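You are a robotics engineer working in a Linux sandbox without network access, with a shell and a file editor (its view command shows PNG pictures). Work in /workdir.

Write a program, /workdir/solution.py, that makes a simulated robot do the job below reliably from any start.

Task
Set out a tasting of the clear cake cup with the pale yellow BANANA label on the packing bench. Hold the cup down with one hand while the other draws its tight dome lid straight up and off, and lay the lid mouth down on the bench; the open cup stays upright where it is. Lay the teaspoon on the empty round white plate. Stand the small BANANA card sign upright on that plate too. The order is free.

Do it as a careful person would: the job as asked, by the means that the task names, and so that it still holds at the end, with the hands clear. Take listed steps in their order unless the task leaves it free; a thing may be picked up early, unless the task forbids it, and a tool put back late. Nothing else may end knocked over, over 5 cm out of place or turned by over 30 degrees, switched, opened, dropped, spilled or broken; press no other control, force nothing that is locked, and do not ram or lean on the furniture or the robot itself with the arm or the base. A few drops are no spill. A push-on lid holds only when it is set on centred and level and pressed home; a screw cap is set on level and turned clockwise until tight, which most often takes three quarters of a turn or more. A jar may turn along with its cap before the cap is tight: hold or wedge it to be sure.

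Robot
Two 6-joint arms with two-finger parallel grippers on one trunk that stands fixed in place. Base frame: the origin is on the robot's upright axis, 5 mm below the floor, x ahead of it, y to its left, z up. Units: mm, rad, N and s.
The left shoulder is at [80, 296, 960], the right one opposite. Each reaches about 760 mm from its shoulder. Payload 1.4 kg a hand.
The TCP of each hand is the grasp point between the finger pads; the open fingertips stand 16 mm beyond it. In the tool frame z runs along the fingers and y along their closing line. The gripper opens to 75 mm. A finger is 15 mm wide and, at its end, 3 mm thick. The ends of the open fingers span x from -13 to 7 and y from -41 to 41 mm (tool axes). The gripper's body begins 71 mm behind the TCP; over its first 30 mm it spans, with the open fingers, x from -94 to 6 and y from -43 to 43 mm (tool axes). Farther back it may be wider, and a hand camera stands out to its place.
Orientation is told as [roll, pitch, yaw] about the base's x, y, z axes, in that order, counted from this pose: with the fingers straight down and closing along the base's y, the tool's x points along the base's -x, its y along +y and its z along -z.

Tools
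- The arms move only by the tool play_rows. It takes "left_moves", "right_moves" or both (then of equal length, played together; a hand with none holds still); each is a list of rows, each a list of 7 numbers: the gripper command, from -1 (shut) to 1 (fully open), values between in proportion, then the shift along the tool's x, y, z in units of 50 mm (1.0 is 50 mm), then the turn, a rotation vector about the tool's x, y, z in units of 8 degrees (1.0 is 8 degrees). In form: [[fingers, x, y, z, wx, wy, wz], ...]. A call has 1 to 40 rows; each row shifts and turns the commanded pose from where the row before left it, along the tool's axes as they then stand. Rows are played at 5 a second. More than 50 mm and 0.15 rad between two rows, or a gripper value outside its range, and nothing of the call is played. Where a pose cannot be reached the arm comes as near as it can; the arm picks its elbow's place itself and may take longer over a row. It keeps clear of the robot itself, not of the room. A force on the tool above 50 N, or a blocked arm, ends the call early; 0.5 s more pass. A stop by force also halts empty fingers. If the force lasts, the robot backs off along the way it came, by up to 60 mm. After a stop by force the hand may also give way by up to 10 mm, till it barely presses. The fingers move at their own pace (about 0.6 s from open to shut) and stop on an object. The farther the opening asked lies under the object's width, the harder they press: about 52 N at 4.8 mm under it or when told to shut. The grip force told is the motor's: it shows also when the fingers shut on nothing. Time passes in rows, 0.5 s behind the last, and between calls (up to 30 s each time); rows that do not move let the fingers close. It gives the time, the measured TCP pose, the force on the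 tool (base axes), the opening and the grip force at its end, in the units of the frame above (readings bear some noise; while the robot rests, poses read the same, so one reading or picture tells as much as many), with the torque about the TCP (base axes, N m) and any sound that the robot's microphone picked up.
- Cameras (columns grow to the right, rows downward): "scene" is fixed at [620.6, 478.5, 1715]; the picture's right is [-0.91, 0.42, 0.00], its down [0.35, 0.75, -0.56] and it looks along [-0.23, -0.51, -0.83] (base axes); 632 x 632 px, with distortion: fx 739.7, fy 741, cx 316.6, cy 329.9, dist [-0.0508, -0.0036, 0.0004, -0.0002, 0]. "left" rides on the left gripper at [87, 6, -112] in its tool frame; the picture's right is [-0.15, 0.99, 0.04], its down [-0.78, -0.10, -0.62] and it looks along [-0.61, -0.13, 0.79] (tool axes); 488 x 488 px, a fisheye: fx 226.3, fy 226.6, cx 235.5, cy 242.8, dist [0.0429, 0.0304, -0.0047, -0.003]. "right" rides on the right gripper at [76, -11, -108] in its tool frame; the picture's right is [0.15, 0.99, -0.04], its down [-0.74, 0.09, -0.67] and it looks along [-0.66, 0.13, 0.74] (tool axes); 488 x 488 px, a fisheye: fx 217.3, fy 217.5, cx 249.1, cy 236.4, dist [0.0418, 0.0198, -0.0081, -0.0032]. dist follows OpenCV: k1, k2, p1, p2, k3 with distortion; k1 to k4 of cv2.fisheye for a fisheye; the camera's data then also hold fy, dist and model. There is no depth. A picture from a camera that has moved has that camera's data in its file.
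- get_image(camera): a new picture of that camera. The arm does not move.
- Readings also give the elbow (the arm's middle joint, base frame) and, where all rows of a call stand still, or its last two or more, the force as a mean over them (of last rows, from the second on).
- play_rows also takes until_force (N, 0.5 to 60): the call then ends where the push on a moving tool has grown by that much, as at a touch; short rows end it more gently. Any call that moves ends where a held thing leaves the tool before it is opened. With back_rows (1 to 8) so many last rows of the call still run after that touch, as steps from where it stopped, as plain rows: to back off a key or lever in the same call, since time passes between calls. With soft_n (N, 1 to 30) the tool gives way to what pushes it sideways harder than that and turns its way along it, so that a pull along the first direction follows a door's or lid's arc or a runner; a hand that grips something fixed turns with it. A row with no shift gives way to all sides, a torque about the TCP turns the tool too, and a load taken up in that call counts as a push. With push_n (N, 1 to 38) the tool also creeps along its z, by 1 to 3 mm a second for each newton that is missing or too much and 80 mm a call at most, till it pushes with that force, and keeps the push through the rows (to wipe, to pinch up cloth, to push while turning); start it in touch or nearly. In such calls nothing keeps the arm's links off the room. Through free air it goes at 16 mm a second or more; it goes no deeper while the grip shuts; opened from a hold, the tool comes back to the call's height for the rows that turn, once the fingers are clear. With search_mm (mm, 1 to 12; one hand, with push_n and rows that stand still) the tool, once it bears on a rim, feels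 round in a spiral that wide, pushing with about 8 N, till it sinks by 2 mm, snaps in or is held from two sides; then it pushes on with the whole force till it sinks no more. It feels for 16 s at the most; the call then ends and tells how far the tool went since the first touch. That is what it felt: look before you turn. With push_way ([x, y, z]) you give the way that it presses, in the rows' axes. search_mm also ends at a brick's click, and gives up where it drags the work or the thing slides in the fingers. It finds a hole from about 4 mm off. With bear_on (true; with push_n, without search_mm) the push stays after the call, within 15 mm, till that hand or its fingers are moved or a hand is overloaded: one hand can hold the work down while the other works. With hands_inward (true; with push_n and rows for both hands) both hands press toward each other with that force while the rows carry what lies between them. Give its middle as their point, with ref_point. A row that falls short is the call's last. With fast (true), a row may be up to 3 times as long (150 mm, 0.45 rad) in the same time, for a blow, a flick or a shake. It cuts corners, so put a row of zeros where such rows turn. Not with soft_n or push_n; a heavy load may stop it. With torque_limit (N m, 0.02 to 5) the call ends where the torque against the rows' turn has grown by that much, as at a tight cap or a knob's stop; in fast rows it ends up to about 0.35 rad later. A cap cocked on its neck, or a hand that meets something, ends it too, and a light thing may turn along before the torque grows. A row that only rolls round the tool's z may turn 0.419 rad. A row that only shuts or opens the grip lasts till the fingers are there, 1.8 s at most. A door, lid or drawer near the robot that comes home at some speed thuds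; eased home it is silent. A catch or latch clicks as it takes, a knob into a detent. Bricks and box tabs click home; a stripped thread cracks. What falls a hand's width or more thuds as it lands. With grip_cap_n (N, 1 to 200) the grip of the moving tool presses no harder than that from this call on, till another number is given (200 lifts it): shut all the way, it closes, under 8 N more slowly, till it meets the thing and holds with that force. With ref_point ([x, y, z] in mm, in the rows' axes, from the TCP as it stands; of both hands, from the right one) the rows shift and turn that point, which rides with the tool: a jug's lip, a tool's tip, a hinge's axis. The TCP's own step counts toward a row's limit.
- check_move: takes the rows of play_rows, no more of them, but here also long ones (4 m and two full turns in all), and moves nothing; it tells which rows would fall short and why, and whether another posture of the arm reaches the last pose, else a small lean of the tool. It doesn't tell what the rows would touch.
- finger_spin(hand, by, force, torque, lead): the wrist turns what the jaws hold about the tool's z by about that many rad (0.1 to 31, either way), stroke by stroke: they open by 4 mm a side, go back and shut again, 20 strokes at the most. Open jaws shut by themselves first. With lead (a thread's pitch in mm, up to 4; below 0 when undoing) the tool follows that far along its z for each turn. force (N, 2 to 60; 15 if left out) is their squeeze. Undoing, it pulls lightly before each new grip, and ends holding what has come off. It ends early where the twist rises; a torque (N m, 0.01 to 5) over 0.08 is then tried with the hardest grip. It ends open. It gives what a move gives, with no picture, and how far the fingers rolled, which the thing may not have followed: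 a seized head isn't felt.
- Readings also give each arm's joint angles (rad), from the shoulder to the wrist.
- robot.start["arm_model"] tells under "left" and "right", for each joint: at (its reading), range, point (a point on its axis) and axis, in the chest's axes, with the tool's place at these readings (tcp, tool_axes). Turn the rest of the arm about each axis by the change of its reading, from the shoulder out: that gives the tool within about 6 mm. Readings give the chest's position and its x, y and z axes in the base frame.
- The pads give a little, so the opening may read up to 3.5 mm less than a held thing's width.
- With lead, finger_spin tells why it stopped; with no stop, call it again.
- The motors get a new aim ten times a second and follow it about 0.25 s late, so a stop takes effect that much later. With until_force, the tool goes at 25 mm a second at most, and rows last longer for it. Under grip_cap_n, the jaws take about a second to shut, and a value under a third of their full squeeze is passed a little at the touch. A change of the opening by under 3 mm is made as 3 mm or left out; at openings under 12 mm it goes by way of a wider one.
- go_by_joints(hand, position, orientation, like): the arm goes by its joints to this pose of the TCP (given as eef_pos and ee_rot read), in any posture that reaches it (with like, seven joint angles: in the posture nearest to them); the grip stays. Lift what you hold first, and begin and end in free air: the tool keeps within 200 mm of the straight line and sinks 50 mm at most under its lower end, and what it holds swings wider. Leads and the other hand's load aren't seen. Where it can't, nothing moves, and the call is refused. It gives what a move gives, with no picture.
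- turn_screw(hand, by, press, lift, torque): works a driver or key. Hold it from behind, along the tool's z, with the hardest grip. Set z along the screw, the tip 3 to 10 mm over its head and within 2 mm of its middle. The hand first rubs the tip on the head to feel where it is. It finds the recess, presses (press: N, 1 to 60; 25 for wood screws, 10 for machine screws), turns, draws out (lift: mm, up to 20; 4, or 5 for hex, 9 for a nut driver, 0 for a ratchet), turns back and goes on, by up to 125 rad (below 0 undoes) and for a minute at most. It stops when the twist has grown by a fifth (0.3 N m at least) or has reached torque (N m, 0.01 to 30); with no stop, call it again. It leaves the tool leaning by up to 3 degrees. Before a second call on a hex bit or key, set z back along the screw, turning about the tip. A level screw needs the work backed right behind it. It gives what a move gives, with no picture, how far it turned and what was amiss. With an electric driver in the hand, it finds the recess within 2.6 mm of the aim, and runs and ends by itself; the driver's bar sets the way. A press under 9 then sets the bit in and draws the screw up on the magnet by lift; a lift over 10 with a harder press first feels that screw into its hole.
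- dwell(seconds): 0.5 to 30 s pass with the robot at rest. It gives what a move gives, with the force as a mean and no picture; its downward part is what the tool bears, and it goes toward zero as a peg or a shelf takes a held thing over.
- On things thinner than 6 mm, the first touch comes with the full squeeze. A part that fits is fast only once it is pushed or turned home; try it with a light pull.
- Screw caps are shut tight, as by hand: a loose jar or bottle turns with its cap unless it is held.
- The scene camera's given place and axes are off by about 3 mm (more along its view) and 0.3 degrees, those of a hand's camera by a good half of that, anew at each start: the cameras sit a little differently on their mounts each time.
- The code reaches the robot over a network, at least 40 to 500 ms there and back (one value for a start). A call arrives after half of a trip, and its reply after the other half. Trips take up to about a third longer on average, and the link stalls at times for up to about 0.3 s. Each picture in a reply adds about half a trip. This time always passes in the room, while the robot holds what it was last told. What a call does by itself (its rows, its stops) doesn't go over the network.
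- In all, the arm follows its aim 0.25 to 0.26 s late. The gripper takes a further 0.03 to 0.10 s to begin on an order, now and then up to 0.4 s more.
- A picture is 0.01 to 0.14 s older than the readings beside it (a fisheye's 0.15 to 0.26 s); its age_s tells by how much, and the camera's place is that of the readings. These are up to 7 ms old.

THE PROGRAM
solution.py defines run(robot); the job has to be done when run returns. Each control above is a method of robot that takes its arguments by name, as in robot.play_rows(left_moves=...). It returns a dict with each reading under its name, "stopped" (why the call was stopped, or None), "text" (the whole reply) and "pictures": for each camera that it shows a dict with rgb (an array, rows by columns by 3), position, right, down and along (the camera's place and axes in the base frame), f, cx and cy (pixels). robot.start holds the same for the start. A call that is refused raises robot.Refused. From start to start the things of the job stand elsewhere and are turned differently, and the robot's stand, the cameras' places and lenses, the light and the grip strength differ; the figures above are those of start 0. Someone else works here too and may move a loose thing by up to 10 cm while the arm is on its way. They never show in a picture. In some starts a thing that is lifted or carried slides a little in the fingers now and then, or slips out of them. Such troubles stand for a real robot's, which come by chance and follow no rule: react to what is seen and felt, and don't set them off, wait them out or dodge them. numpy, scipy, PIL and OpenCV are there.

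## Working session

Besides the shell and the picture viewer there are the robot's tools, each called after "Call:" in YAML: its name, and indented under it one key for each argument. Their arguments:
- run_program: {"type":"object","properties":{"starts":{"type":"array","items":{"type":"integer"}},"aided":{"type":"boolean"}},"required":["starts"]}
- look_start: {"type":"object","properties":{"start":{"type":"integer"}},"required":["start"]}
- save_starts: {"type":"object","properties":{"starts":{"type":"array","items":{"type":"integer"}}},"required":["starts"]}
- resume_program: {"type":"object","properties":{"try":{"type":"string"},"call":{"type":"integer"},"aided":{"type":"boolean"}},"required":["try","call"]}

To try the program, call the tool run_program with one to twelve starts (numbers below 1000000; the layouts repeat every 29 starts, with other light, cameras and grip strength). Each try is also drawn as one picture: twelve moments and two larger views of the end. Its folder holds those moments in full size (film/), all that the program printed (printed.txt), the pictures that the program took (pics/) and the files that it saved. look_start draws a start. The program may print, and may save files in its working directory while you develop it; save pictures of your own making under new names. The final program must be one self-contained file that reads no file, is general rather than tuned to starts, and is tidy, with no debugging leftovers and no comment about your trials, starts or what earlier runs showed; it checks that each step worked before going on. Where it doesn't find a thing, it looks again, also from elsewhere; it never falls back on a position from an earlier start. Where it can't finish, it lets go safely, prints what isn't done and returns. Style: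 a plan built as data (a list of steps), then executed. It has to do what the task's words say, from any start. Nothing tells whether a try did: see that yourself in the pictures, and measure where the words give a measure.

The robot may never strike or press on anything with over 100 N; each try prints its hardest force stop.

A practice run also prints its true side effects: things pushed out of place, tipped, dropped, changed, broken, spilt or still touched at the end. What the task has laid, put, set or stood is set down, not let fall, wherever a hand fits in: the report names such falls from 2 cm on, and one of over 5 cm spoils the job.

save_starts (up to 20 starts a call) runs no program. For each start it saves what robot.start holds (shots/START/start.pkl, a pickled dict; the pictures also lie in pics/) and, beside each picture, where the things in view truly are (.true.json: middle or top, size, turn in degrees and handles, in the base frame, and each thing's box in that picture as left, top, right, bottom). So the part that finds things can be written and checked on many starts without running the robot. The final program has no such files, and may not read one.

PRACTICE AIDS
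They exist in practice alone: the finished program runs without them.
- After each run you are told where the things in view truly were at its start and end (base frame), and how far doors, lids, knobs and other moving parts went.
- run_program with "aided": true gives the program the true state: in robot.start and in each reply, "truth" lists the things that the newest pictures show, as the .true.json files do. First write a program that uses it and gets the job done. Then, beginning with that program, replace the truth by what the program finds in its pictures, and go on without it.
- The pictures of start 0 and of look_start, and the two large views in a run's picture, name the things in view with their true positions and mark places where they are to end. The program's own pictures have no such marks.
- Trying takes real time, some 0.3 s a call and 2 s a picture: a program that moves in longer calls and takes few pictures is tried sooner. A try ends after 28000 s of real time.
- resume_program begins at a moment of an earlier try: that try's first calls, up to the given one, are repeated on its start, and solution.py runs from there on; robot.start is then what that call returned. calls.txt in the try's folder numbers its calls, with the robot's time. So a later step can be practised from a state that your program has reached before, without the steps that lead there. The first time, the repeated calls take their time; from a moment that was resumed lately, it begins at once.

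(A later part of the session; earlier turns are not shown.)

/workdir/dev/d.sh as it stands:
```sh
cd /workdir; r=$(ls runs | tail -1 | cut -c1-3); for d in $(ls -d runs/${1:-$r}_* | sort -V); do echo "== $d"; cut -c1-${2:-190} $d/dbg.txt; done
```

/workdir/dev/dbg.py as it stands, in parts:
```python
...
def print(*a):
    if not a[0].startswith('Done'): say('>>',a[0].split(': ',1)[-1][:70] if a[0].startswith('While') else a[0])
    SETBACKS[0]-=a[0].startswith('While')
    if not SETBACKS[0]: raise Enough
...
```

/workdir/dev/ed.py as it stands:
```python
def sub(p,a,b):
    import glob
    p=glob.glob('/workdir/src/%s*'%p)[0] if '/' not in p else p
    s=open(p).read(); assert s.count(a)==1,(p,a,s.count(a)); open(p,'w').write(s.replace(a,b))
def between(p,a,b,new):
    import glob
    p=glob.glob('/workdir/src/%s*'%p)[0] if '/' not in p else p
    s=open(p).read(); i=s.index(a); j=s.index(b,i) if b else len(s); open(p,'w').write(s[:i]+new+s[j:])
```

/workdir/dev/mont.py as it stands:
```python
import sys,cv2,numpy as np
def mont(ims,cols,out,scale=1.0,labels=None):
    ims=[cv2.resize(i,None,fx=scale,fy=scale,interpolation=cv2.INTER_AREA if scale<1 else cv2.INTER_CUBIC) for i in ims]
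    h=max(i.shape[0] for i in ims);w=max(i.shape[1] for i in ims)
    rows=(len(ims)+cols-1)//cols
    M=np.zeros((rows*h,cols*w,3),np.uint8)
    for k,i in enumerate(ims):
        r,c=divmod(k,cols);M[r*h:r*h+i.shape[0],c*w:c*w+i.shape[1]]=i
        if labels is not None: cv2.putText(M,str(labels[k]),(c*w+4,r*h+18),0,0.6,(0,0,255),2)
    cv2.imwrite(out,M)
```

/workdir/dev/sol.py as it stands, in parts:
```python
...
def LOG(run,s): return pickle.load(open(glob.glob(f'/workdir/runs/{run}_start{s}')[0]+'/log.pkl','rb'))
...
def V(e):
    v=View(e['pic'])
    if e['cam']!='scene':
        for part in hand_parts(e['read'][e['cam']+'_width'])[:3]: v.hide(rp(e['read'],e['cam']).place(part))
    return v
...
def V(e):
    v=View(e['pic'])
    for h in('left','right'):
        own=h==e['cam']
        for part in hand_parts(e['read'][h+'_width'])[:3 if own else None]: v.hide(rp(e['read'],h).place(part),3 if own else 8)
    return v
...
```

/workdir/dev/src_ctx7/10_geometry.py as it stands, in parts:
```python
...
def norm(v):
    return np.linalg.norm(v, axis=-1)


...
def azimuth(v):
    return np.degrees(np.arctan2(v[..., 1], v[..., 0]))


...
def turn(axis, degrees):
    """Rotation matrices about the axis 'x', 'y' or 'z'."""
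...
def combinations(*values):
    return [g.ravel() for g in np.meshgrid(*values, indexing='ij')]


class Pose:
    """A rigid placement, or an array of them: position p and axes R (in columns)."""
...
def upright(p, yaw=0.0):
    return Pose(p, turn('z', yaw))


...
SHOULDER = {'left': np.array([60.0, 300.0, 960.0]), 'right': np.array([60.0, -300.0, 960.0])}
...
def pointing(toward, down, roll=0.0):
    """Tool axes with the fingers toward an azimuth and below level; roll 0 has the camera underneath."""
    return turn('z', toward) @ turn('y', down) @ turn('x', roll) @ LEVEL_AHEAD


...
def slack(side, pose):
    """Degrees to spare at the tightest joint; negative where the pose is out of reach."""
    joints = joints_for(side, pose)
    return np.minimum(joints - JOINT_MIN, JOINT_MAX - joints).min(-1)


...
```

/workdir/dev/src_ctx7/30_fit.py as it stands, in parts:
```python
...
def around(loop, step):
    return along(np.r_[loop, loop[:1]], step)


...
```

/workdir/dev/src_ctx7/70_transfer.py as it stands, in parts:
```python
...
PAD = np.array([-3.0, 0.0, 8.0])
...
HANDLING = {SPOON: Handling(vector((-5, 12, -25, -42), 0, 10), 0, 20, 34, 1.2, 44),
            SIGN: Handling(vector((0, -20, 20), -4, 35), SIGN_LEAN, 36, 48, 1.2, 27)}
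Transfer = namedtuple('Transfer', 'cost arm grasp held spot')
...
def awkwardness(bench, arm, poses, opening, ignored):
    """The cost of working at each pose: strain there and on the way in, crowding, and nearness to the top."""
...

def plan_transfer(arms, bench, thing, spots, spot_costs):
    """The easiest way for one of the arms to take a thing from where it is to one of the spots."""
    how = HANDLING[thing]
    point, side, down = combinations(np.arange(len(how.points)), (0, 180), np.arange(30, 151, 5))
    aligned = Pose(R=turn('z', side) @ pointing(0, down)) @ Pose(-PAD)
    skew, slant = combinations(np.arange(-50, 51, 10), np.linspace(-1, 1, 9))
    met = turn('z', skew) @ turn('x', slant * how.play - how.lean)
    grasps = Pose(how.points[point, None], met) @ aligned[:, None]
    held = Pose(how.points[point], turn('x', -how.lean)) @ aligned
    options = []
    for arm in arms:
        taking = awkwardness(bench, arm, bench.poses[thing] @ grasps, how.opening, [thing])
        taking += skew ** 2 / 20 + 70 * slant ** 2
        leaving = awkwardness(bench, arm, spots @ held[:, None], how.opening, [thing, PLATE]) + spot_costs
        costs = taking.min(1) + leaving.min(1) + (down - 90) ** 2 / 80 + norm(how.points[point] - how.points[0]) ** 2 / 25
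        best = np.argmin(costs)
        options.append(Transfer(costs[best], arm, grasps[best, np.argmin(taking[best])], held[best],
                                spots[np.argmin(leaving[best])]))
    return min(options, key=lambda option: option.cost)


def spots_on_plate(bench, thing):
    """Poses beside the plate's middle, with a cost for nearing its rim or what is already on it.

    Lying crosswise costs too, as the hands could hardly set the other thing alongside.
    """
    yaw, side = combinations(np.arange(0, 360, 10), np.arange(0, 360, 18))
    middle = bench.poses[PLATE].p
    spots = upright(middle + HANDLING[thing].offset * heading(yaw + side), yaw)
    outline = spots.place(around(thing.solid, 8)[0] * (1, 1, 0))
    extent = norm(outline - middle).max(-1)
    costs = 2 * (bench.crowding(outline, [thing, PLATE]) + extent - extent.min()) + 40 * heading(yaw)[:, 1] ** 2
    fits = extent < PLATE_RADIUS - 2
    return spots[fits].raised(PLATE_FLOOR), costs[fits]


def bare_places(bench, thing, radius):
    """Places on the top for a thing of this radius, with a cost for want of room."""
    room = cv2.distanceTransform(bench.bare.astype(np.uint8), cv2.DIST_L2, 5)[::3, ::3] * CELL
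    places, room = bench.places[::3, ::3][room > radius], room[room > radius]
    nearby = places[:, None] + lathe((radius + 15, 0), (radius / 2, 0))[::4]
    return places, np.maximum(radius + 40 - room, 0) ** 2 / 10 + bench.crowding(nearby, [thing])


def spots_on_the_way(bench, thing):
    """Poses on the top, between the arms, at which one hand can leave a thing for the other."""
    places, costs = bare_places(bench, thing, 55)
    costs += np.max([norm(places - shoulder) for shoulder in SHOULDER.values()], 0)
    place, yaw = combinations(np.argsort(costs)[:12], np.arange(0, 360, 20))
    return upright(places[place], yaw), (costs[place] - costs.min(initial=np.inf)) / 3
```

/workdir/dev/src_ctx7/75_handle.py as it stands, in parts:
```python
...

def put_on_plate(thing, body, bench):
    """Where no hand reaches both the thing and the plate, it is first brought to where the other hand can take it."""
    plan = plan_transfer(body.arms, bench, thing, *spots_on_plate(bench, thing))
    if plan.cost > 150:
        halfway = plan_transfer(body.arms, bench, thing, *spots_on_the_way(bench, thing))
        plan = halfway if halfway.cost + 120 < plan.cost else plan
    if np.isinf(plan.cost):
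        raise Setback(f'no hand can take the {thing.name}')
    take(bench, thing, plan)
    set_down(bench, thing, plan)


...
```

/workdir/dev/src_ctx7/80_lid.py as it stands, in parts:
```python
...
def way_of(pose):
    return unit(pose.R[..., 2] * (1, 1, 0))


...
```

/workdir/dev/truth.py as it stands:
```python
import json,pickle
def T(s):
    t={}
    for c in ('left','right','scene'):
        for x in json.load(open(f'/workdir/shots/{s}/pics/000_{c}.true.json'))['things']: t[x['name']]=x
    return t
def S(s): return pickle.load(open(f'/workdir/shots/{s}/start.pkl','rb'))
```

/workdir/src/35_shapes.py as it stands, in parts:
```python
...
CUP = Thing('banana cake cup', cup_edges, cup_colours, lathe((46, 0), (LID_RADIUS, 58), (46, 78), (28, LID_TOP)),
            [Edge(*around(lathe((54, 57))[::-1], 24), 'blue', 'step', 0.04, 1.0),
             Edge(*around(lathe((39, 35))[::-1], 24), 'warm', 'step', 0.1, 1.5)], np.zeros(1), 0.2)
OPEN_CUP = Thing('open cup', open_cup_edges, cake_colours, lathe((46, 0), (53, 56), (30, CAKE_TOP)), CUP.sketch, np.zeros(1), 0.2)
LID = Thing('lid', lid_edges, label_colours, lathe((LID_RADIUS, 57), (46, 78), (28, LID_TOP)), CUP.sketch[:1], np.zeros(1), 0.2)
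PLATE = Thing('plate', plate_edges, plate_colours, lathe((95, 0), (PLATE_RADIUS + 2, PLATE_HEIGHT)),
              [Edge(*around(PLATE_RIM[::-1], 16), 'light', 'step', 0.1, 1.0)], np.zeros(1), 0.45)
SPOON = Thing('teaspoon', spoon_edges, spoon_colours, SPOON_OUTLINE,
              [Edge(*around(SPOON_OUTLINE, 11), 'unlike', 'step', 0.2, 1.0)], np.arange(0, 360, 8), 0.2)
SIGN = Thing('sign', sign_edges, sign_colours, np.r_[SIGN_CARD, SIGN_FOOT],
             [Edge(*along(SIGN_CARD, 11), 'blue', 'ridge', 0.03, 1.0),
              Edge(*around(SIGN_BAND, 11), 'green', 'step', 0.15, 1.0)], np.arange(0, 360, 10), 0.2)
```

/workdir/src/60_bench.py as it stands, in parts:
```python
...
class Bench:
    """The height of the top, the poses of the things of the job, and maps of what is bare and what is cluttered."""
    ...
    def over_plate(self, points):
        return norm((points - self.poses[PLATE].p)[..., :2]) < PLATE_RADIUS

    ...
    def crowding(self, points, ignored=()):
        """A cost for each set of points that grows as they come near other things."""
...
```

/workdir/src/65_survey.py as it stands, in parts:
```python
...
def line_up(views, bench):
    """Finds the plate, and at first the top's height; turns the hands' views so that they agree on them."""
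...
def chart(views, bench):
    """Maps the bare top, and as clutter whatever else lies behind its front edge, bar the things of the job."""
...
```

Call:
run_program:
  starts: [100,101,102,103,104,105]
  aided: true

```text
start 100: the program ran to its end; ended at 311 s after 211 calls; force stops 0; side effects: none; picture: runs/045_start100/film.png
truly, at the start (base frame, mm): banana cake cup middle [560.0, 272.0, 924.0], turned -111.0 degrees; teaspoon middle [461.0, 116.0, 904.0], turned 17.0 degrees; side plate middle [473.0, -97.0, 906.0], turned -9.0 degrees; banana sign middle [446.0, -258.0, 922.0], turned 129.0 degrees; banana dome lid middle [560.0, 272.0, 971.0], turned -111.0 degrees; small banana cake middle [560.0, 272.0, 931.0], turned -83.0 degrees; carrot dome lid middle [600.0, -546.0, 971.0], turned -57.0 degrees; small carrot cake middle [600.0, -546.0, 931.0], turned -130.0 degrees; carrot cake cup middle [600.0, -546.0, 924.0], turned -57.0 degrees
truly, at the end (base frame, mm): banana cake cup middle [545.0, 252.0, 924.0], turned -103.0 degrees; teaspoon middle [481.0, -69.0, 910.0], turned -12.0 degrees; side plate middle [472.0, -96.0, 906.0], turned -9.0 degrees; banana sign middle [470.0, -123.0, 928.0], turned 159.0 degrees; small banana cake middle [545.0, 253.0, 931.0], turned -72.0 degrees; banana dome lid middle [472.0, 114.0, 915.0], turned -140.0 degrees; spare silk sunflower middle [679.0, -298.0, 947.0], turned 84.0 degrees; carrot dome lid middle [600.0, -546.0, 971.0], turned -57.0 degrees; bud pot middle [677.0, -298.0, 922.0], turned 84.0 degrees; small carrot cake middle [600.0, -546.0, 931.0], turned -130.0 degrees; carrot cake cup middle [600.0, -546.0, 924.0], turned -57.0 degrees; cream jug middle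 [679.0, -136.0, 946.0], turned -162.0 degrees
truly, parts that move: microwave power dial turns from 0 (shut) to 180 (open) degrees: 180 at the start, 180 to 180 on the way, 180 at the end; microwave timer dial turns from 0 (shut) to 300 (open) degrees: 0 at the start, 0 to 0 on the way, 0 at the end; microwave door turns from 0 (shut) to 100 (open) degrees: 0 at the start, 0 to 0 on the way, 0 at the end; left bench cupboard door turns from 0 (shut) to 108 (open) degrees: 0 at the start, 0 to 0 on the way, 0 at the end; microwave turntable turns from 0 (shut) to 90 (open) degrees: 0 at the start, 0 to 0 on the way, 0 at the end; right bench cupboard door turns from 0 (shut) to 108 (open) degrees: 0 at the start, 0 to 0 on the way, 0 at the end; stand mixer beater turns from 0 (shut) to 180 (open) degrees: 0 at the start, 0 to 0 on the way, 0 at the end

start 101: the program ran to its end; ended at 316 s after 209 calls; force stops 0; side effects: none; picture: runs/045_start101/film.png
truly, at the start (base frame, mm): banana cake cup middle [626.0, 349.0, 931.0], turned -108.0 degrees; teaspoon middle [573.0, 223.0, 910.0], turned -176.0 degrees; side plate middle [591.0, 19.0, 913.0], turned 95.0 degrees; banana sign middle [554.0, -268.0, 928.0], turned -118.0 degrees; right bench cupboard door middle [492.0, -317.0, 513.0], turned to 0.0 degrees (shut 0.0, open 108.0); spare silk sunflower middle [812.0, -222.0, 954.0], turned 89.0 degrees; bud pot middle [809.0, -222.0, 929.0], turned 90.0 degrees; small banana cake middle [626.0, 349.0, 937.0], turned -80.0 degrees; carrot cake cup middle [774.0, -501.0, 931.0], turned -39.0 degrees; banana dome lid middle [626.0, 349.0, 978.0], turned -108.0 degrees; small carrot cake middle [774.0, -501.0, 937.0], turned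 -112.0 degrees; carrot dome lid middle [774.0, -501.0, 978.0], turned -39.0 degrees
truly, at the end (base frame, mm): banana cake cup middle [627.0, 321.0, 931.0], turned -112.0 degrees; teaspoon middle [581.0, 69.0, 918.0], turned -176.0 degrees; side plate middle [580.0, 36.0, 913.0], turned 95.0 degrees; banana sign middle [572.0, 9.0, 935.0], turned -171.0 degrees; banana dome lid middle [549.0, 467.0, 921.0], turned -98.0 degrees; small banana cake middle [626.0, 319.0, 937.0], turned -84.0 degrees
truly, parts that move: right bench cupboard door turns from 0 (shut) to 108 (open) degrees: 0 at the start, 0 to 0 on the way, 0 at the end; microwave power dial turns from 0 (shut) to 180 (open) degrees: 180 at the start, 180 to 180 on the way, 180 at the end; microwave timer dial turns from 0 (shut) to 300 (open) degrees: 0 at the start, 0 to 0 on the way, 0 at the end; microwave door turns from 0 (shut) to 100 (open) degrees: 0 at the start, 0 to 0 on the way, 0 at the end; left bench cupboard door turns from 0 (shut) to 108 (open) degrees: 0 at the start, 0 to 0 on the way, 0 at the end; microwave turntable turns from 0 (shut) to 90 (open) degrees: 0 at the start, 0 to 0 on the way, 0 at the end

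start 102: the program ran to its end; ended at 474 s after 322 calls; force stops 0; side effects: cup banana was moved or tipped; picture: runs/045_start102/film.png
truly, at the start (base frame, mm): banana cake cup middle [560.0, 266.0, 938.0], turned -67.0 degrees; teaspoon middle [619.0, 184.0, 917.0], turned 7.0 degrees; side plate middle [548.0, -105.0, 920.0], turned 100.0 degrees; banana sign middle [449.0, -288.0, 934.0], turned -49.0 degrees; small banana cake middle [560.0, 266.0, 944.0], turned -39.0 degrees; banana dome lid middle [560.0, 266.0, 985.0], turned -67.0 degrees; left bench cupboard door middle [430.0, 193.0, 520.0], turned to 0.0 degrees (shut 0.0, open 108.0); right bench cupboard door middle [464.0, -373.0, 520.0], turned to 0.0 degrees (shut 0.0, open 108.0)
truly, at the end (base frame, mm): banana cake cup middle [574.0, 209.0, 938.0], turned -68.0 degrees; teaspoon middle [561.0, -77.0, 925.0], turned -30.0 degrees; side plate middle [548.0, -105.0, 920.0], turned 100.0 degrees; banana sign middle [536.0, -129.0, 940.0], turned -21.0 degrees; small banana cake middle [573.0, 209.0, 944.0], turned -36.0 degrees; banana dome lid middle [477.0, 96.0, 928.0], turned -118.0 degrees; spare silk sunflower middle [777.0, -256.0, 961.0], turned 93.0 degrees; carrot dome lid middle [782.0, -428.0, 985.0], turned -48.0 degrees; bud pot middle [774.0, -256.0, 936.0], turned 93.0 degrees
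truly, parts that move: left bench cupboard door turns from 0 (shut) to 108 (open) degrees: 0 at the start, 0 to 0 on the way, 0 at the end; right bench cupboard door turns from 0 (shut) to 108 (open) degrees: 0 at the start, 0 to 0 on the way, 0 at the end; microwave power dial turns from 0 (shut) to 180 (open) degrees: 180 at the start, 180 to 180 on the way, 180 at the end; microwave timer dial turns from 0 (shut) to 300 (open) degrees: 0 at the start, 0 to 0 on the way, 0 at the end; microwave door turns from 0 (shut) to 100 (open) degrees: 0 at the start, 0 to 0 on the way, 0 at the end; microwave turntable turns from 0 (shut) to 90 (open) degrees: 0 at the start, 0 to 0 on the way, 0 at the end

start 103: the program ran to its end; ended at 543 s after 388 calls; force stops 0; side effects: none; picture: runs/045_start103/film.png
truly, at the start (base frame, mm): banana cake cup middle [644.0, 302.0, 932.0], turned -88.0 degrees; teaspoon middle [549.0, 245.0, 911.0], turned 136.0 degrees; side plate middle [630.0, -79.0, 914.0], turned 0.0 degrees; banana sign middle [619.0, -272.0, 929.0], turned 159.0 degrees; small banana cake middle [644.0, 302.0, 938.0], turned -60.0 degrees; banana dome lid middle [644.0, 302.0, 979.0], turned -88.0 degrees; left bench cupboard door middle [532.0, 239.0, 514.0], turned to 0.0 degrees (shut 0.0, open 108.0); right bench cupboard door middle [566.0, -326.0, 514.0], turned to 0.0 degrees (shut 0.0, open 108.0)
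truly, at the end (base frame, mm): banana cake cup middle [661.0, 287.0, 932.0], turned -91.0 degrees; teaspoon middle [658.0, 95.0, 911.0], turned 159.0 degrees; side plate middle [630.0, -79.0, 914.0], turned 0.0 degrees; banana sign middle [619.0, -112.0, 935.0], turned 166.0 degrees; small banana cake middle [661.0, 286.0, 938.0], turned -62.0 degrees; banana dome lid middle [644.0, 455.0, 923.0], turned -69.0 degrees
truly, parts that move: left bench cupboard door turns from 0 (shut) to 108 (open) degrees: 0 at the start, 0 to 0 on the way, 0 at the end; right bench cupboard door turns from 0 (shut) to 108 (open) degrees: 0 at the start, 0 to 0 on the way, 0 at the end; microwave power dial turns from 0 (shut) to 180 (open) degrees: 180 at the start, 180 to 180 on the way, 180 at the end; microwave timer dial turns from 0 (shut) to 300 (open) degrees: 0 at the start, 0 to 0 on the way, 0 at the end; microwave door turns from 0 (shut) to 100 (open) degrees: 0 at the start, 0 to 0 on the way, 0 at the end

start 104: the program ran to its end; ended at 364 s after 229 calls; force stops 0; side effects: none; picture: runs/045_start104/film.png
truly, at the start (base frame, mm): banana cake cup middle [495.0, 225.0, 931.0], turned -92.0 degrees; teaspoon middle [493.0, 90.0, 910.0], turned 16.0 degrees; side plate middle [490.0, -83.0, 913.0], turned 6.0 degrees; banana sign middle [516.0, -277.0, 927.0], turned 9.0 degrees; banana dome lid middle [495.0, 225.0, 978.0], turned -92.0 degrees; small banana cake middle [495.0, 225.0, 937.0], turned -64.0 degrees; right bench cupboard door middle [434.0, -402.0, 513.0], turned to 0.0 degrees (shut 0.0, open 108.0); spare silk sunflower middle [740.0, -270.0, 954.0], turned 96.0 degrees; bud pot middle [738.0, -270.0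, 929.0], turned 96.0 degrees
truly, at the end (base frame, mm): banana cake cup middle [482.0, 186.0, 931.0], turned -94.0 degrees; teaspoon middle [480.0, -123.0, 919.0], turned -4.0 degrees; side plate middle [488.0, -86.0, 913.0], turned 2.0 degrees; banana sign middle [486.0, -57.0, 933.0], turned 3.0 degrees; small banana cake middle [483.0, 187.0, 938.0], turned -65.0 degrees; banana dome lid middle [436.0, 96.0, 922.0], turned -105.0 degrees; spare silk sunflower middle [740.0, -270.0, 954.0], turned 96.0 degrees; microwave door middle [755.0, 326.0, 1044.0], turned to 0.0 degrees (shut 0.0, open 100.0); carrot dome lid middle [700.0, -528.0, 978.0], turned -111.0 degrees; bud pot middle [738.0, -270.0, 929.0], turned 96.0 degrees; small carrot cake middle [700.0, -528.0, 937.0], turned 176.0 degrees; carrot cake cup middle [700.0, -528.0, 931.0], turned -111.0 degrees; cream jug middle [700.0, -105.0, 953.0], turned -148.0 degrees; microwave power dial middle [753.0, 95.0, 1098.0], turned to 180.0 degrees (shut 0.0, open 180.0)
truly, parts that move: right bench cupboard door turns from 0 (shut) to 108 (open) degrees: 0 at the start, 0 to 0 on the way, 0 at the end; microwave door turns from 0 (shut) to 100 (open) degrees: 0 at the start, 0 to 0 on the way, 0 at the end; microwave power dial turns from 0 (shut) to 180 (open) degrees: 180 at the start, 180 to 180 on the way, 180 at the end; microwave timer dial turns from 0 (shut) to 300 (open) degrees: 0 at the start, 0 to 0 on the way, 0 at the end; left bench cupboard door turns from 0 (shut) to 108 (open) degrees: 0 at the start, 0 to 0 on the way, 0 at the end; microwave turntable turns from 0 (shut) to 90 (open) degrees: 0 at the start, 0 to 0 on the way, 0 at the end

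start 105: the program ran to its end; ended at 336 s after 196 calls; force stops 0; side effects: none; picture: runs/045_start105/film.png
truly, at the start (base frame, mm): banana cake cup middle [567.0, 274.0, 937.0], turned -103.0 degrees; teaspoon middle [525.0, 103.0, 916.0], turned -50.0 degrees; side plate middle [530.0, -65.0, 919.0], turned 76.0 degrees; banana sign middle [555.0, -336.0, 933.0], turned -175.0 degrees; small banana cake middle [567.0, 274.0, 943.0], turned -75.0 degrees; banana dome lid middle [567.0, 274.0, 984.0], turned -103.0 degrees; right bench cupboard door middle [437.0, -391.0, 519.0], turned to 0.0 degrees (shut 0.0, open 108.0); left bench cupboard door middle [440.0, 176.0, 519.0], turned to 0.0 degrees (shut 0.0, open 108.0)
truly, at the end (base frame, mm): banana cake cup middle [572.0, 257.0, 937.0], turned -94.0 degrees; teaspoon middle [539.0, -32.0, 925.0], turned -30.0 degrees; side plate middle [530.0, -65.0, 919.0], turned 76.0 degrees; banana sign middle [522.0, -92.0, 939.0], turned 161.0 degrees; small banana cake middle [571.0, 257.0, 943.0], turned -69.0 degrees; banana dome lid middle [594.0, 97.0, 927.0], turned -106.0 degrees; spare silk sunflower middle [757.0, -294.0, 960.0], turned 90.0 degrees; bud pot middle [754.0, -295.0, 935.0], turned 90.0 degrees
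truly, parts that move: right bench cupboard door turns from 0 (shut) to 108 (open) degrees: 0 at the start, 0 to 0 on the way, 0 at the end; left bench cupboard door turns from 0 (shut) to 108 (open) degrees: 0 at the start, 0 to 0 on the way, 0 at the end; microwave power dial turns from 0 (shut) to 180 (open) degrees: 180 at the start, 180 to 180 on the way, 180 at the end; microwave timer dial turns from 0 (shut) to 300 (open) degrees: 0 at the start, 0 to 0 on the way, 0 at the end; microwave door turns from 0 (shut) to 100 (open) degrees: 0 at the start, 0 to 0 on the way, 0 at the end; microwave turntable turns from 0 (shut) to 90 (open) degrees: 0 at the start, 0 to 0 on the way, 0 at the end
```

```bash
cd /workdir && bash dev/d.sh 045 130 | grep -v "^  w \|^  at \|^  pull\|^END"
```

```text
== runs/045_start100
survey 11 plate 2,2 z2; cup -1,4 y1; spoon -6,-7 y0; sign -1,5 y-2
take 11 teaspoon left cost 15 dn 60 spot [483. -52. 908.] -10.0
  release 46 6.2 teaspoon [489 -58 916] y-10 t6
survey 57 plate 2,1 z2; cup 2,4 y1; spoon -1,5 y-1; sign -1,6 y-2
nudge 62 cup [560 272 924] y-111 t0
open 81 left cost 33 s16 t9 hold -64/46 pinch dn 9 cup [552 259 924] y-97 t0
   end 3.0 5.5 P [-12  15  48] H [ 0 -4  0] 73.5 54.2 pop
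  after cup [545 252 924] y-103 t0
  lay 132 [488. 114. 842.] -1.0 54.2
survey 156 plate 2,1 z2; cup 1,6; lid 2,3 y2; spoon 2,4 y-2; sign -1,5 y-2
take 156 sign right cost 20 dn 72 spot [ 465. -120.  908.] 160.0
>> the sign is not where it was.
survey 172 plate 2,1 z2; cup 0,5; lid 2,3 y2; spoon 3,4 y-2; sign 6,2 y2
take 172 sign right cost 17 dn 72 spot [ 465. -120.  908.] 160.0
  release 200 2.2 sign [ 469 -124  929] y159 t2
survey 211 plate 2,1 z2; cup 0,5; lid 2,2 y2; spoon 2,4 y-2; sign -1,5 y0
== runs/045_start101
survey 11 plate 3,-1 z-1; cup 3,-4 y3; spoon 2,-1 y1; sign -2,17 y0
take 11 teaspoon left cost 37 dn 55 spot [594.  62. 911.] 180.0
  release 46 4.8 teaspoon [594  62 918] y-178 t12
survey 57 plate 2,-2 z-1; cup 4,-4 y3; spoon 16,-3 y3; sign 0,20 y0
nudge 61 cup [626 349 931] y-108 t0
open 81 right cost 95 s28 t0 hold 57/4 pinch dn 20 cup [608 322 931] y-109 t0
   end 12.5 9.5 P [-24 -67  17] H [-1  0 -5] 0.0 54.1 pop
  after cup [627 321 931] y-112 t0
  lay 133 [560. 474. 845.] -26.0 54.1
survey 162 plate 2,-2 z-1; cup 3,-3; lid 3,-3 y6; spoon 16,-3 y3; sign 2,21 y0
take 162 sign right cost 41 dn 50 spot [588.   9. 911.] -170.0
  release 198 2.1 sign [570   8 939] y-170 t5
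survey 209 plate 2,-1 z-1; cup 3,-3; lid 3,-3 y5; spoon 1,-1 y-2; sign 10,-4 y2
== runs/045_start102
survey 11 plate 6,-7 z-3; cup 4,-3 y0; spoon 13,-8 y-1; sign 7,-5 y1
take 11 teaspoon left cost 133 dn 50 spot [555. -68. 916.] -20.0
   ! 35 7 (left hand): the held thing left the tool; th None
>> a move was stopped: stopped in row 7 (left hand): the held thing left 
survey 46 plate 6,-7 z-3; cup 4,-4 y0; spoon 7,-8 y-1; sign 7,-4 y1
take 46 teaspoon left cost 141 dn 49 spot [569. -71. 916.] -20.0
  release 76 1.5 teaspoon [563 -70 931] y-27 t87
survey 87 plate 5,-6 z-3; cup 4,-3 y0; spoon 4,-8 y2; sign 7,-4 y0
nudge 96 cup [560 266 938] y-67 t0
open 116 left cost 29 s12 t3 hold -64/46 pinch dn 9 cup [548 257 938] y-63 t0
   ! 157 2 (left hand): the held thing left the tool; th None
   slip 3.0 3.5 [8 1] 65.1
   slip 4.0 4.0 [12  2] 65.1
   slip 5.0 4.0 [36  0] 64.4
   end 6.0 4.0 P [ 5 -1 37] H [0 1 0] 64.4 54.0 
  after cup [568 236 939] y-67 t2
>> the lid did not come off.
survey 188 plate 5,-6 z-3; cup 6,-8 y0; spoon 3,-8 y2; sign 7,-5 y1
open 197 left cost 5 s0 t-0 hold -68/46 pinch dn 9 cup [568 235 938] y-68 t0
   slip 3.0 7.0 [12 -1] 63.6
   end 4.0 7.5 P [-14  25  52] H [ 0 -7 -3] 63.3 54.0 pop
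  after cup [574 209 938] y-68 t0
  lay 254 [506.  96. 850.] -3.0 54.0
survey 280 plate 5,-6 z-3; cup 6,-8; lid 6,-4 y0; spoon 1,-7 y1; sign 7,-5 y1
take 280 sign right cost 91 dn 48 spot [ 544. -137.  916.] -20.0
  release 311 1.9 sign [ 534 -129  944] y-21 t5
     teaspoon 0.37
survey 322 plate 5,-6 z-3; cup 7,-8; lid 6,-4 y0; spoon 4,-4 y6; sign 0,1 y1
== runs/045_start103
     sign 0.33
survey 11 plate -4,-2 z-1; cup -5,0 y1; spoon -2,0 y0; sign -6,-4 y-2
take 11 teaspoon left cost 49 dn 59 spot [578. 114. 903.] 160.0
  release 43 5.2 teaspoon [586 114 912] y160 t8
survey 54 plate -3,-2 z-1; cup 0,-1 y1; spoon -3,-2 y0; sign -6,-4 y-2
take 54 teaspoon left cost 71 dn 50 spot [668. 150. 903.] 180.0
  release 78 5.4 teaspoon [679 143 912] y-179 t16
survey 89 plate -3,-2 z-1; cup 0,-1 y1; spoon -4,-1 y0; sign -6,-4 y-2
take 89 teaspoon left cost 64 dn 50 spot [578.  96. 903.] 120.0
  release 127 4.6 teaspoon [583 102 912] y121 t1
survey 138 plate -3,-2 z-1; cup 0,-1 y1; spoon -4,-1 y0; sign -6,-4 y-2
take 138 teaspoon left cost 54 dn 50 spot [668. 150. 903.] 180.0
  release 166 5.0 teaspoon [682 143 911] y178 t11
survey 177 plate -3,-2 z-1; cup 0,-1 y1; spoon -2,-1 y0; sign -6,-4 y-2
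take 177 teaspoon left cost 89 dn 50 spot [650.  96. 903.] 160.0
  release 222 4.6 teaspoon [657  95 913] y159 t2
survey 233 plate -3,-2 z-1; cup 0,-1 y1; spoon -3,-1 y0; sign -6,-4 y-2
nudge 237 cup [644 302 932] y-88 t0
open 256 right cost 70 s4 t15 hold 55/4 pinch dn 20 cup [642 296 932] y-69 t0
   end 10.5 7.5 P [-12 -47  11] H [-1  2 -1] 0.0 54.0 pop
  after cup [661 287 932] y-91 t0
  lay 321 [650. 456. 846.] -30.0 54.0
survey 346 plate -3,-2 z-1; cup -2,-2; lid 0,-2 y2; spoon -3,-1 y0; sign -6,-3 y-2
take 346 sign right cost 18 dn 52 spot [ 622. -107.  912.] 170.0
  release 377 1.9 sign [ 619 -113  936] y166 t2
survey 388 plate -3,-2 z-1; cup -1,-1; lid -1,-1 y2; spoon -3,-1 y0; sign -3,-1 y-1
>> NOT done: lay the teaspoon on the plate.
== runs/045_start104
     sign 0.4
survey 11 plate 5,-2 z1; cup 3,-1 y1; spoon 7,-9 y0; sign -3,-2 y-1
take 11 teaspoon left cost 28 dn 55 spot [495. -41. 913.] 0.0
>> the teaspoon is not where it was.
survey 32 plate 5,-2 z1; cup 4,0 y1; spoon -1,0 y2; sign -3,-3 y-2
take 32 teaspoon right cost 43 dn 55 spot [ 495. -129.  913.] 0.0
  release 73 4.3 teaspoon [ 485 -124  919] y2 t4
survey 84 plate 5,-1 z1; cup 4,1 y1; spoon 4,-2 y3; sign -3,-2 y-2
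open 88 left cost 10 s0 t-0 hold -83/46 pinch dn 14 cup [495 225 931] y-92 t0
   end 3.0 9.0 P [-2 13 57] H [ -8 -12   5] 63.8 54.0 pop
  after cup [482 186 931] y-94 t0
  lay 158 [434.  96. 847.] 2.0 54.0
survey 184 plate 5,-1 z1; cup 3,-1; lid 9,-1 y0; spoon -5,-4 y-5; sign -4,-2 y-2
take 184 sign right cost 16 dn 52 spot [492. -60. 913.] 0.0
  release 218 1.8 sign [485 -57 936] y3 t4
survey 229 plate 5,-1 z1; cup 3,-1; lid 11,-2 y0; spoon -5,-4 y-6; sign 2,5 y0
== runs/045_start105
survey 11 plate 2,-4 z-2; cup 2,11 y2; spoon 0,1 y0; sign 3,-3 y0
take 11 teaspoon left cost 20 dn 55 spot [539. -26. 916.] -10.0
>> the teaspoon is not where it was.
survey 25 plate 2,-4 z-2; cup 2,-4 y2; spoon 3,-3 y0; sign 3,-2 y0
take 25 teaspoon left cost 29 dn 55 spot [539. -26. 916.] -10.0
  release 56 2.2 teaspoon [539 -28 928] y-19 t90
survey 67 plate 2,-4 z-2; cup 0,-5 y2; spoon 3,-3 y2; sign 3,-3 y0
nudge 71 cup [567 274 937] y-103 t0
open 93 left cost 35 s16 t3 hold -62/46 pinch dn 9 cup [558 264 937] y-98 t0
   end 3.0 2.5 P [-1  3  3] H [ 2  2 -1] 65.0 54.4 pop
  after cup [572 257 937] y-94 t0
  lay 135 [596. 114. 850.] 23.0 54.4
survey 155 plate 2,-4 z-2; cup 1,-5; lid 1,-3 y1; spoon 3,-3 y1; sign 3,-2 y0
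take 155 sign right cost 25 dn 61 spot [522. -94. 916.] 160.0
  release 185 1.8 sign [522 -92 940] y162 t2
survey 196 plate 2,-4 z-2; cup 2,-4; lid 3,-1 y1; spoon 1,-3 y0; sign 2,-3 y0
```

```bash
cd /workdir && grep -h "^  pull\|^  at" runs/045_start10[0245]/dbg.txt | cut -c1-80; cat dev/mv.py; python3 dev/mv.py 045 104 105 156 | cut -c1-170
```

```text
  at left [5.2 0.5 2. ] 42.0
  at right [6.5 0.1 0.8] 20.0
  pull 113 cup [553 257 925] y-102 t0
  at left [4.6 0.4 2.3] 53.0
  at right [ 5.2 -0.9  0.2] 9.0
  pull 155 cup [555 254 938] y-65 t0
  at right [4.3 0.4 1.4] 14.0
  pull 229 cup [574 231 938] y-69 t0
  at right [6.3 0.9 2.2] 35.0
  pull 132 cup [498 223 933] y-90 t2
  at left [ 6.8 -0.1  2.3] 52.0
  at right [ 5.9 -0.2  1.3] 26.0
  pull 122 cup [562 265 938] y-102 t1
exec(open('/workdir/dev/sol.py').read())
run,s,a,b=sys.argv[1],*map(int,sys.argv[2:5]); H=sys.argv[5:] or ['left','right']
for n,k,r in MOV(run,s):
    if a<=n<=b:
        o=[str(n)]
        for h in H:
            m=k.get(h+'_moves'); P=rp(r,h)
            d=(P.R@np.sum(np.array(m)[:,1:4],0)*50).round().astype(int) if m else '-'
            o.append(f"{h[0]} {len(m) if m else 0} {d} {P.p.round().astype(int)} w{r[h+'_width']} F{np.int32(r[h+'_wrist_force'])}")
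        print(*o,'STOP' if r['stopped'] else '',r.get('heard') or '')
105 l 0 - [499 315 988] w74.6 F[2 2 1] r 2 [  8   0 -16] [ 488  221 1005] w75.0 F[0 1 1]  
106 l 0 - [499 315 988] w74.6 F[4 2 0] r 1 [-1  0 -4] [ 488  221 1001] w75.0 F[-5 -8  0]  
107 l 0 - [499 315 988] w74.6 F[5 2 0] r 1 [-1  0  0] [ 486  222 1000] w75.0 F[ -6 -11  -1]  
108 l 0 - [499 315 988] w74.6 F[4 2 0] r 1 [ 0 -1  1] [488 221 999] w75.0 F[0 0 1]  
109 l 0 - [499 315 988] w74.6 F[4 2 0] r 1 [-1  0  1] [487 222 999] w75.0 F[3 6 2]  
110 l 0 - [499 315 988] w74.6 F[4 3 0] r 1 [-1 -1  1] [486 222 999] w75.0 F[-2 -3 -1]  
111 l 0 - [499 315 988] w74.6 F[5 2 0] r 2 [0 0 0] [ 489  222 1005] w62.9 F[3 6 0]  
112 l 0 - [499 315 988] w74.6 F[4 1 0] r 2 [ 0  0 -8] [ 489  223 1006] w57.0 F[2 5 2]  
113 l 0 - [499 315 988] w74.6 F[4 2 1] r 2 [0 0 0] [ 490  222 1008] w54.0 F[1 4 1]  
114 l 3 [28  2 -4] [525 318 994] w74.6 F[-11  -4  -2] r 0 - [ 490  222 1008] w54.0 F[1 3 2]  
115 l 1 [-8 -4 -4] [520 315 983] w74.6 F[6 4 1] r 0 - [ 490  222 1008] w54.0 F[2 4 3]  
116 l 1 [-5 -2  4] [516 313 983] w74.6 F[6 4 0] r 0 - [ 490  222 1008] w54.0 F[2 2 2]  
117 l 1 [-4 -2  5] [511 312 988] w74.6 F[ 1  0 -1] r 0 - [ 490  222 1008] w54.0 F[2 2 2]  
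118 l 1 [-2 -1  1] [509 310 988] w74.6 F[5 3 1] r 0 - [ 490  222 1008] w54.0 F[1 4 3]  
119 l 1 [-1  0  1] [508 311 988] w74.6 F[0 0 0] r 0 - [ 490  222 1008] w54.0 F[2 3 2]  
120 l 1 [ 0 -1  1] [508 310 989] w74.6 F[3 1 0] r 0 - [ 490  222 1008] w54.0 F[2 4 2]  
121 l 1 [0 0 1] [508 310 990] w74.6 F[-1  0 -1] r 0 - [ 490  222 1008] w54.0 F[3 3 2]  
122 l 1 [-1  0 -1] [508 310 991] w74.6 F[5 2 1] r 0 - [ 490  222 1008] w54.0 F[1 2 2]  
124 l 5 [-14 -31 -28] [496 278 974] w74.6 F[3 1 2] r 0 - [ 490  222 1008] w54.0 F[2 3 2]  
125 l 1 [ -1   0 -10] [496 278 964] w74.6 F[-1  1  2] r 0 - [ 490  222 1008] w54.0 F[1 3 1]  
126 l 1 [-1  0 -1] [496 278 962] w74.6 F[5 3 1] r 0 - [ 490  222 1008] w54.0 F[2 3 3]  
128 l 2 [  3 -19  -4] [501 264 952] w74.6 F[5 3 0] r 0 - [ 490  222 1008] w54.0 F[1 4 3]  
129 l 1 [-1 -4  5] [501 262 952] w74.8 F[12  6  0] r 0 - [ 490  222 1008] w54.0 F[1 2 3]  
130 l 1 [-2 -3  5] [501 262 952] w74.8 F[ 8  5 -1] r 0 - [ 490  222 1008] w54.0 F[2 2 4]  
131 l 1 [-2 -3  5] [501 262 952] w74.8 F[12  7 -1] r 0 - [ 490  221 1008] w54.0 F[0 3 2]  
132 l 1 [-1 -3  5] [501 261 952] w74.9 F[ 0  1 -5] r 0 - [ 490  221 1008] w54.0 F[1 2 2]  
133 l 6 [ 0 -3  1] [500 261 952] w74.8 F[ 5  4 -3] r 6 [-10  18   9] [ 488  223 1009] w54.0 F[ 0 -4  2]  
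134 l 2 [0 0 0] [500 262 952] w72.0 F[6 4 0] r 0 - [ 487  223 1009] w54.0 F[ 0 -2  1]  
135 l 2 [0 0 0] [500 262 952] w72.0 F[5 5 0] r 2 [0 0 0] [ 487  223 1009] w54.0 F[ 0 -2  1]  
136 l 2 [ 0  0 -1] [500 261 952] w72.0 F[7 5 0] r 2 [0 1 6] [ 487  223 1009] w54.0 F[ 0 -1  1]  
137 l 2 [ 0  0 -1] [500 261 952] w72.0 F[3 5 0] r 2 [0 1 6] [ 487  223 1009] w54.0 F[2 3 3]  
138 l 2 [ 0  0 -1] [500 261 952] w72.0 F[4 5 0] r 2 [0 1 6] [ 487  223 1010] w54.0 F[1 0 0]  
139 l 2 [ 0  0 -1] [500 261 952] w72.0 F[5 6 0] r 2 [0 1 6] [ 487  223 1010] w54.0 F[0 0 0]  
140 l 2 [ 0  0 -1] [500 262 952] w72.0 F[3 4 0] r 2 [1 1 6] [ 487  222 1010] w54.0 F[ 0 -3  0]  
141 l 2 [ 0  0 -1] [500 262 952] w72.0 F[3 4 0] r 2 [1 1 6] [ 487  223 1011] w54.0 F[3 4 0]  
142 l 2 [ 0  0 -1] [499 262 952] w71.8 F[5 4 0] r 2 [1 1 6] [ 488  222 1011] w54.0 F[-3 -4 -2]  
143 l 2 [ 0  0 -1] [499 261 952] w71.8 F[6 5 0] r 2 [1 1 6] [ 488  222 1011] w54.0 F[-2 -5 -2]  
144 l 2 [ 0  0 -1] [499 261 952] w71.8 F[3 5 0] r 2 [1 1 6] [ 487  222 1011] w54.0 F[ 0 -2  0]  
145 l 2 [ 0  0 -1] [499 262 953] w71.8 F[0 3 0] r 2 [1 1 6] [ 488  222 1012] w54.0 F[ 0 -2 -2]  
146 l 2 [ 0  0 -1] [499 261 953] w71.7 F[0 4 0] r 2 [1 1 6] [ 487  222 1013] w54.0 F[ 2  2 -2]  
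147 l 2 [ 0  0 -1] [499 261 954] w71.7 F[5 5 0] r 2 [1 1 6] [ 488  222 1014] w54.0 F[ 4  5 -2]  
148 l 2 [ 0  0 -1] [499 261 954] w71.7 F[7 6 0] r 2 [1 1 6] [ 488  222 1014] w54.0 F[-1 -3 -4]  
149 l 2 [ 0  0 -1] [499 261 954] w71.7 F[1 4 0] r 2 [1 1 6] [ 488  222 1014] w54.0 F[ 0  0 -3]  
150 l 2 [ 0  0 -1] [499 261 954] w71.7 F[4 5 0] r 2 [1 1 6] [ 488  222 1015] w54.0 F[ 4  7 -2]  
151 l 2 [ 0  0 -1] [499 261 954] w71.7 F[7 6 1] r 2 [1 1 6] [ 488  222 1015] w54.0 F[ 0 -2 -5]  
152 l 2 [ 0  0 -1] [500 261 955] w71.7 F[7 7 2] r 2 [1 1 6] [ 488  222 1017] w54.0 F[-2 -5 -5]  
153 l 2 [ 0  0 -1] [492 248 958] w63.8 F[0 0 0] r 2 [0 0 6] [ 488  235 1066] w54.0 F[0 0 0] STOP pop
154 l 12 [ 2  8 13] [493 255 970] w63.8 F[-3 -2  0] r 12 [ -2 -16  -8] [ 483  222 1065] w54.0 F[-2 -3 -1]  
155 l 2 [0 0 0] [493 255 970] w74.8 F[0 0 0] r 0 - [ 483  222 1064] w54.0 F[-4 -5 -1]  
156 l 9 [ 1 69 71] [492 259 971] w74.8 F[ 0  0 -1] r 0 - [ 483  222 1064] w54.0 F[-3 -4 -1]  
```

```bash
cd /workdir && cat >> dev/sol.py <<'E'
def BENCH(run,s,k=0):
    L=LOG(run,s); i=[i for i,e in enumerate(L) if 'bench' in e][k]; views=[V(e) for e in L[i-2:i+1]]; b=Bench()
    P={th:Pose(*L[i]['bench'][th.name]) for th in (CUP,OPEN_CUP,LID,PLATE,SPOON,SIGN) if th.name in L[i]['bench']}
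    b.poses=dict(P); b.level=P[PLATE].p[2]; line_up(views,b); b.poses=P; chart(views,b); return b
class FA:
    def __init__(s,side): s.side=side
class FB:
    left,right=arms=FA('left'),FA('right')
E
cat > dev/o5.py <<'E'
exec(open('/workdir/dev/sol.py').read())
for a in [('045',103,0),('045',102,0)]:
  bench=BENCH(*a); pickle.dump((bench.level,{t.name:(p.p,p.R) for t,p in bench.poses.items()},bench.bare,bench.cluttered),open('/tmp/b%d.pkl'%a[1],'wb'))
  thing=SPOON; spots,sc=spots_on_plate(bench,thing); how=HANDLING[thing]
  point, side, down = combinations(np.arange(len(how.points)), (0, 180), np.arange(30, 151, 5))
  aligned = Pose(R=turn('z', side) @ pointing(0, down)) @ Pose(-PAD)
  skew, slant = combinations(np.arange(-50, 51, 10), np.linspace(-1, 1, 9))
  met = turn('z', skew) @ turn('x', slant * how.play - how.lean)
  grasps = Pose(how.points[point, None], met) @ aligned[:, None]
  held = Pose(how.points[point], turn('x', -how.lean)) @ aligned
  for arm in FB.arms:
    tk=awkwardness(bench, arm, bench.poses[thing] @ grasps, how.opening, [thing])+ skew ** 2 / 20 + 70 * slant ** 2
    lv=awkwardness(bench, arm, spots @ held[:, None], how.opening, [thing, PLATE]) + sc
    for i in range(len(point)):
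        if down[i]<56 and down[i]>40 and np.isfinite(min(tk[i].min(),lv[i].min())): print(a[1],arm.side,how.points[point[i],0],side[i],down[i],'take %.0f leave %.0f slack %.0f'%(tk[i].min(),lv[i].min(),slack(arm.side,spots@held[i]).max()))
E
python3 dev/o5.py | awk '$5!=55' | column -c 200
```

```text
bash: column: command not found
```

```bash
cd /workdir && python3 dev/o5.py | awk '$5!=55' | paste - - -
```

```text
103 left -5.0 0 45 take 253 leave inf slack -11	103 left -5.0 0 50 take 227 leave inf slack -32	103 left -5.0 180 45 take 45 leave inf slack -20
103 left -5.0 180 50 take 42 leave inf slack -41	103 left 12.0 0 45 take 248 leave inf slack -26	103 left 12.0 0 50 take 208 leave inf slack -47
103 left 12.0 180 45 take 40 leave inf slack 6	103 left 12.0 180 50 take 32 leave inf slack -25	103 left -25.0 0 50 take 247 leave inf slack -13
103 left -25.0 180 45 take 55 leave inf slack -38	103 left -25.0 180 50 take 42 leave inf slack -58	103 left -42.0 0 50 take inf leave 44 slack 15
103 left -42.0 180 45 take 60 leave inf slack -53	103 left -42.0 180 50 take 62 leave inf slack -73	103 right -5.0 0 50 take inf leave 12 slack 41
103 right -5.0 180 50 take inf leave 13 slack 36	103 right 12.0 0 50 take inf leave 12 slack 32	103 right 12.0 180 50 take inf leave 13 slack 44
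103 right -25.0 0 50 take inf leave 12 slack 50	103 right -25.0 180 50 take inf leave 25 slack 24	103 right -42.0 0 50 take inf leave 12 slack 56
102 left -5.0 0 45 take 85 leave inf slack 33	102 left -5.0 0 50 take 72 leave 41 slack 17	102 left 12.0 0 45 take 79 leave inf slack 22
102 left 12.0 0 50 take 85 leave inf slack -11	102 left 12.0 180 50 take inf leave 38 slack 22	102 left -25.0 0 45 take 100 leave inf slack 43
102 left -25.0 0 50 take 87 leave 18 slack 31	102 left -42.0 0 45 take 100 leave inf slack 51	102 left -42.0 0 50 take 82 leave 14 slack 40
102 right -5.0 0 50 take inf leave 12 slack 64	102 right -5.0 180 50 take inf leave 12 slack 63	102 right 12.0 0 50 take inf leave 12 slack 62
102 right 12.0 180 50 take inf leave 12 slack 64	102 right -25.0 0 50 take inf leave 12 slack 65	102 right -25.0 180 50 take inf leave 12 slack 60
102 right -42.0 0 50 take inf leave 12 slack 66	102 right -42.0 180 50 take inf leave 12 slack 55	
```

```bash
cd /workdir && grep -h "^END" runs/045_*/dbg.txt | sed 's/\[[^]]*\]//g'; cat > /tmp/e.py <<'E'
exec(open('/workdir/dev/ed.py').read())
between('70',"def plan_transfer","def spots_on_plate",'''def grasps_of(thing, skews=(0,), slants=(0,)):
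    """Hand poses on a thing, with their costs: a row for each way of holding it, a column for each way of meeting it."""
    how = HANDLING[thing]
    point, side, down = combinations(np.arange(len(how.points)), (0, 180), np.arange(30, 151, 5))
    skew, slant = combinations(skews, slants)
    aligned = Pose(R=turn('z', side) @ pointing(0, down)) @ Pose(-PAD)
    met = Pose(how.points[point, None], turn('z', skew) @ turn('x', slant * how.play - how.lean))
    holding = (down - 90) ** 2 / 80 + norm(how.points[point] - how.points[0]) ** 2 / 25
    return met @ aligned[:, None], holding[:, None] + skew ** 2 / 20 + 70 * slant ** 2


def plan_transfer(arms, bench, thing):
    """The easiest way to take a thing to the plate, or else to a spot from which the rest of the way is easy."""
    opening, (held, _) = HANDLING[thing].opening, grasps_of(thing)
    grasps, grasp_costs = grasps_of(thing, np.arange(-50, 51, 10), np.linspace(-1, 1, 9))
    taking = {arm: awkwardness(bench, arm, bench.poses[thing] @ grasps, opening, [thing]) + grasp_costs for arm in arms}

    def easiest(spots, leaving):
        costs = {arm: taking[arm].min(1) + leaving[arm].min(1) for arm in arms}
        arm = min(arms, key=lambda arm: costs[arm].min())
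        k = np.argmin(costs[arm])
        return Transfer(costs[arm][k], arm, grasps[k, np.argmin(taking[arm][k])], held[k, 0], spots[np.argmin(leaving[arm][k])])

    spots, costs = spots_on_plate(bench, thing)
    serving = {arm: awkwardness(bench, arm, spots @ held, opening, [thing, PLATE]) + costs for arm in arms}
    direct = easiest(spots, serving)
    spots, costs = spots_on_the_way(bench, thing)
    if direct.cost < 150 or not len(costs):
        return direct
    regrasps, regrasp_costs = grasps_of(thing, (-40, -20, 0, 20, 40))
    onward = [(awkwardness(bench, arm, spots[:, None, None] @ regrasps, opening, [thing]) + regrasp_costs).min(2)
              + serving[arm].min(1) for arm in arms]
    costs += np.min(onward, (0, 2)) / 2 + 60
    relayed = easiest(spots, {arm: awkwardness(bench, arm, spots @ held, opening, [thing]) + costs for arm in arms})
    return min(direct, relayed, key=lambda plan: plan.cost)


''')
between('70',"def spots_on_the_way",None,'''def spots_on_the_way(bench, thing):
    """Poses on the top, near both arms, at which a thing can be left to be taken anew."""
    places, costs = bare_places(bench, thing, 40)
    distances = np.sum([norm(places - shoulder) for shoulder in SHOULDER.values()], 0)
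    place, yaw = combinations(np.argsort(costs + distances)[:75:3], np.arange(0, 360, 20))
    spots = upright(places[place], yaw)
    outline = spots.place(around(thing.solid, 8)[0] * (1.2, 1.2, 0))
    return spots, bench.crowding(outline, [thing])
''')
between('75',"def put_on_plate","    if np.isinf",'''def put_on_plate(thing, body, bench):
    plan = plan_transfer(body.arms, bench, thing)
''')
E
python3 /tmp/e.py; cat > dev/o6.py <<'E'
exec(open('/workdir/dev/sol.py').read())
def load(s):
    b=Bench(); b.level,P,b.bare,b.cluttered=pickle.load(open('/tmp/b%d.pkl'%s,'rb')); b.poses={t:Pose(*P[t.name]) for t in (CUP,PLATE,SPOON,SIGN)}; return b
for s in (103,102):
    b=load(s)
    for k in range(3):
        t0=time.time(); p=plan_transfer(FB.arms,b,SPOON); g=b.poses[SPOON]@p.grasp
        print(s,p.arm.side,'%.0f'%p.cost,p.grasp.p,azimuth(way_of(p.grasp)).round(),p.spot.p,p.spot.yaw.round(),'slack',slack(p.arm.side,g).round(),slack(p.arm.side,p.spot@p.held).round(),'%.0fs'%(time.time()-t0)); b.poses[SPOON]=p.spot
        if b.over_plate(p.spot.p): break
E
python3 dev/o6.py
```

```text
END cup  y-103 t0 | lid  y-140 t0 | teaspoon  y-12 t0 | sign  y159 t0 | plate  y-9 t0
END cup  y-112 t0 | lid  y-98 t0 | teaspoon  y-176 t18 | sign  y-171 t0 | plate  y95 t0
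END cup  y-68 t0 | lid  y-118 t0 | teaspoon  y-30 t18 | sign  y-21 t0 | plate  y100 t0
END cup  y-91 t0 | lid  y-69 t0 | teaspoon  y159 t0 | sign  y166 t0 | plate  y0 t0
END cup  y-94 t0 | lid  y-105 t0 | teaspoon  y-4 t13 | sign  y3 t0 | plate  y2 t0
END cup  y-94 t0 | lid  y-106 t0 | teaspoon  y-30 t14 | sign  y161 t0 | plate  y76 t0
103 left 151 [ 2.   0.8 14.8] -166.0 [560.   96.  902.9] -160.0 slack 57.0 34.0 2s
103 right 63 [19.3  1.7 14.2] -164.0 [ 626.5 -124.6  911.9] 180.0 slack 15.0 38.0 0s
102 left 133 [-12.3  -1.7  14.2] 16.0 [555.1 -68.  916. ] -20.0 slack 28.0 17.0 0s
```

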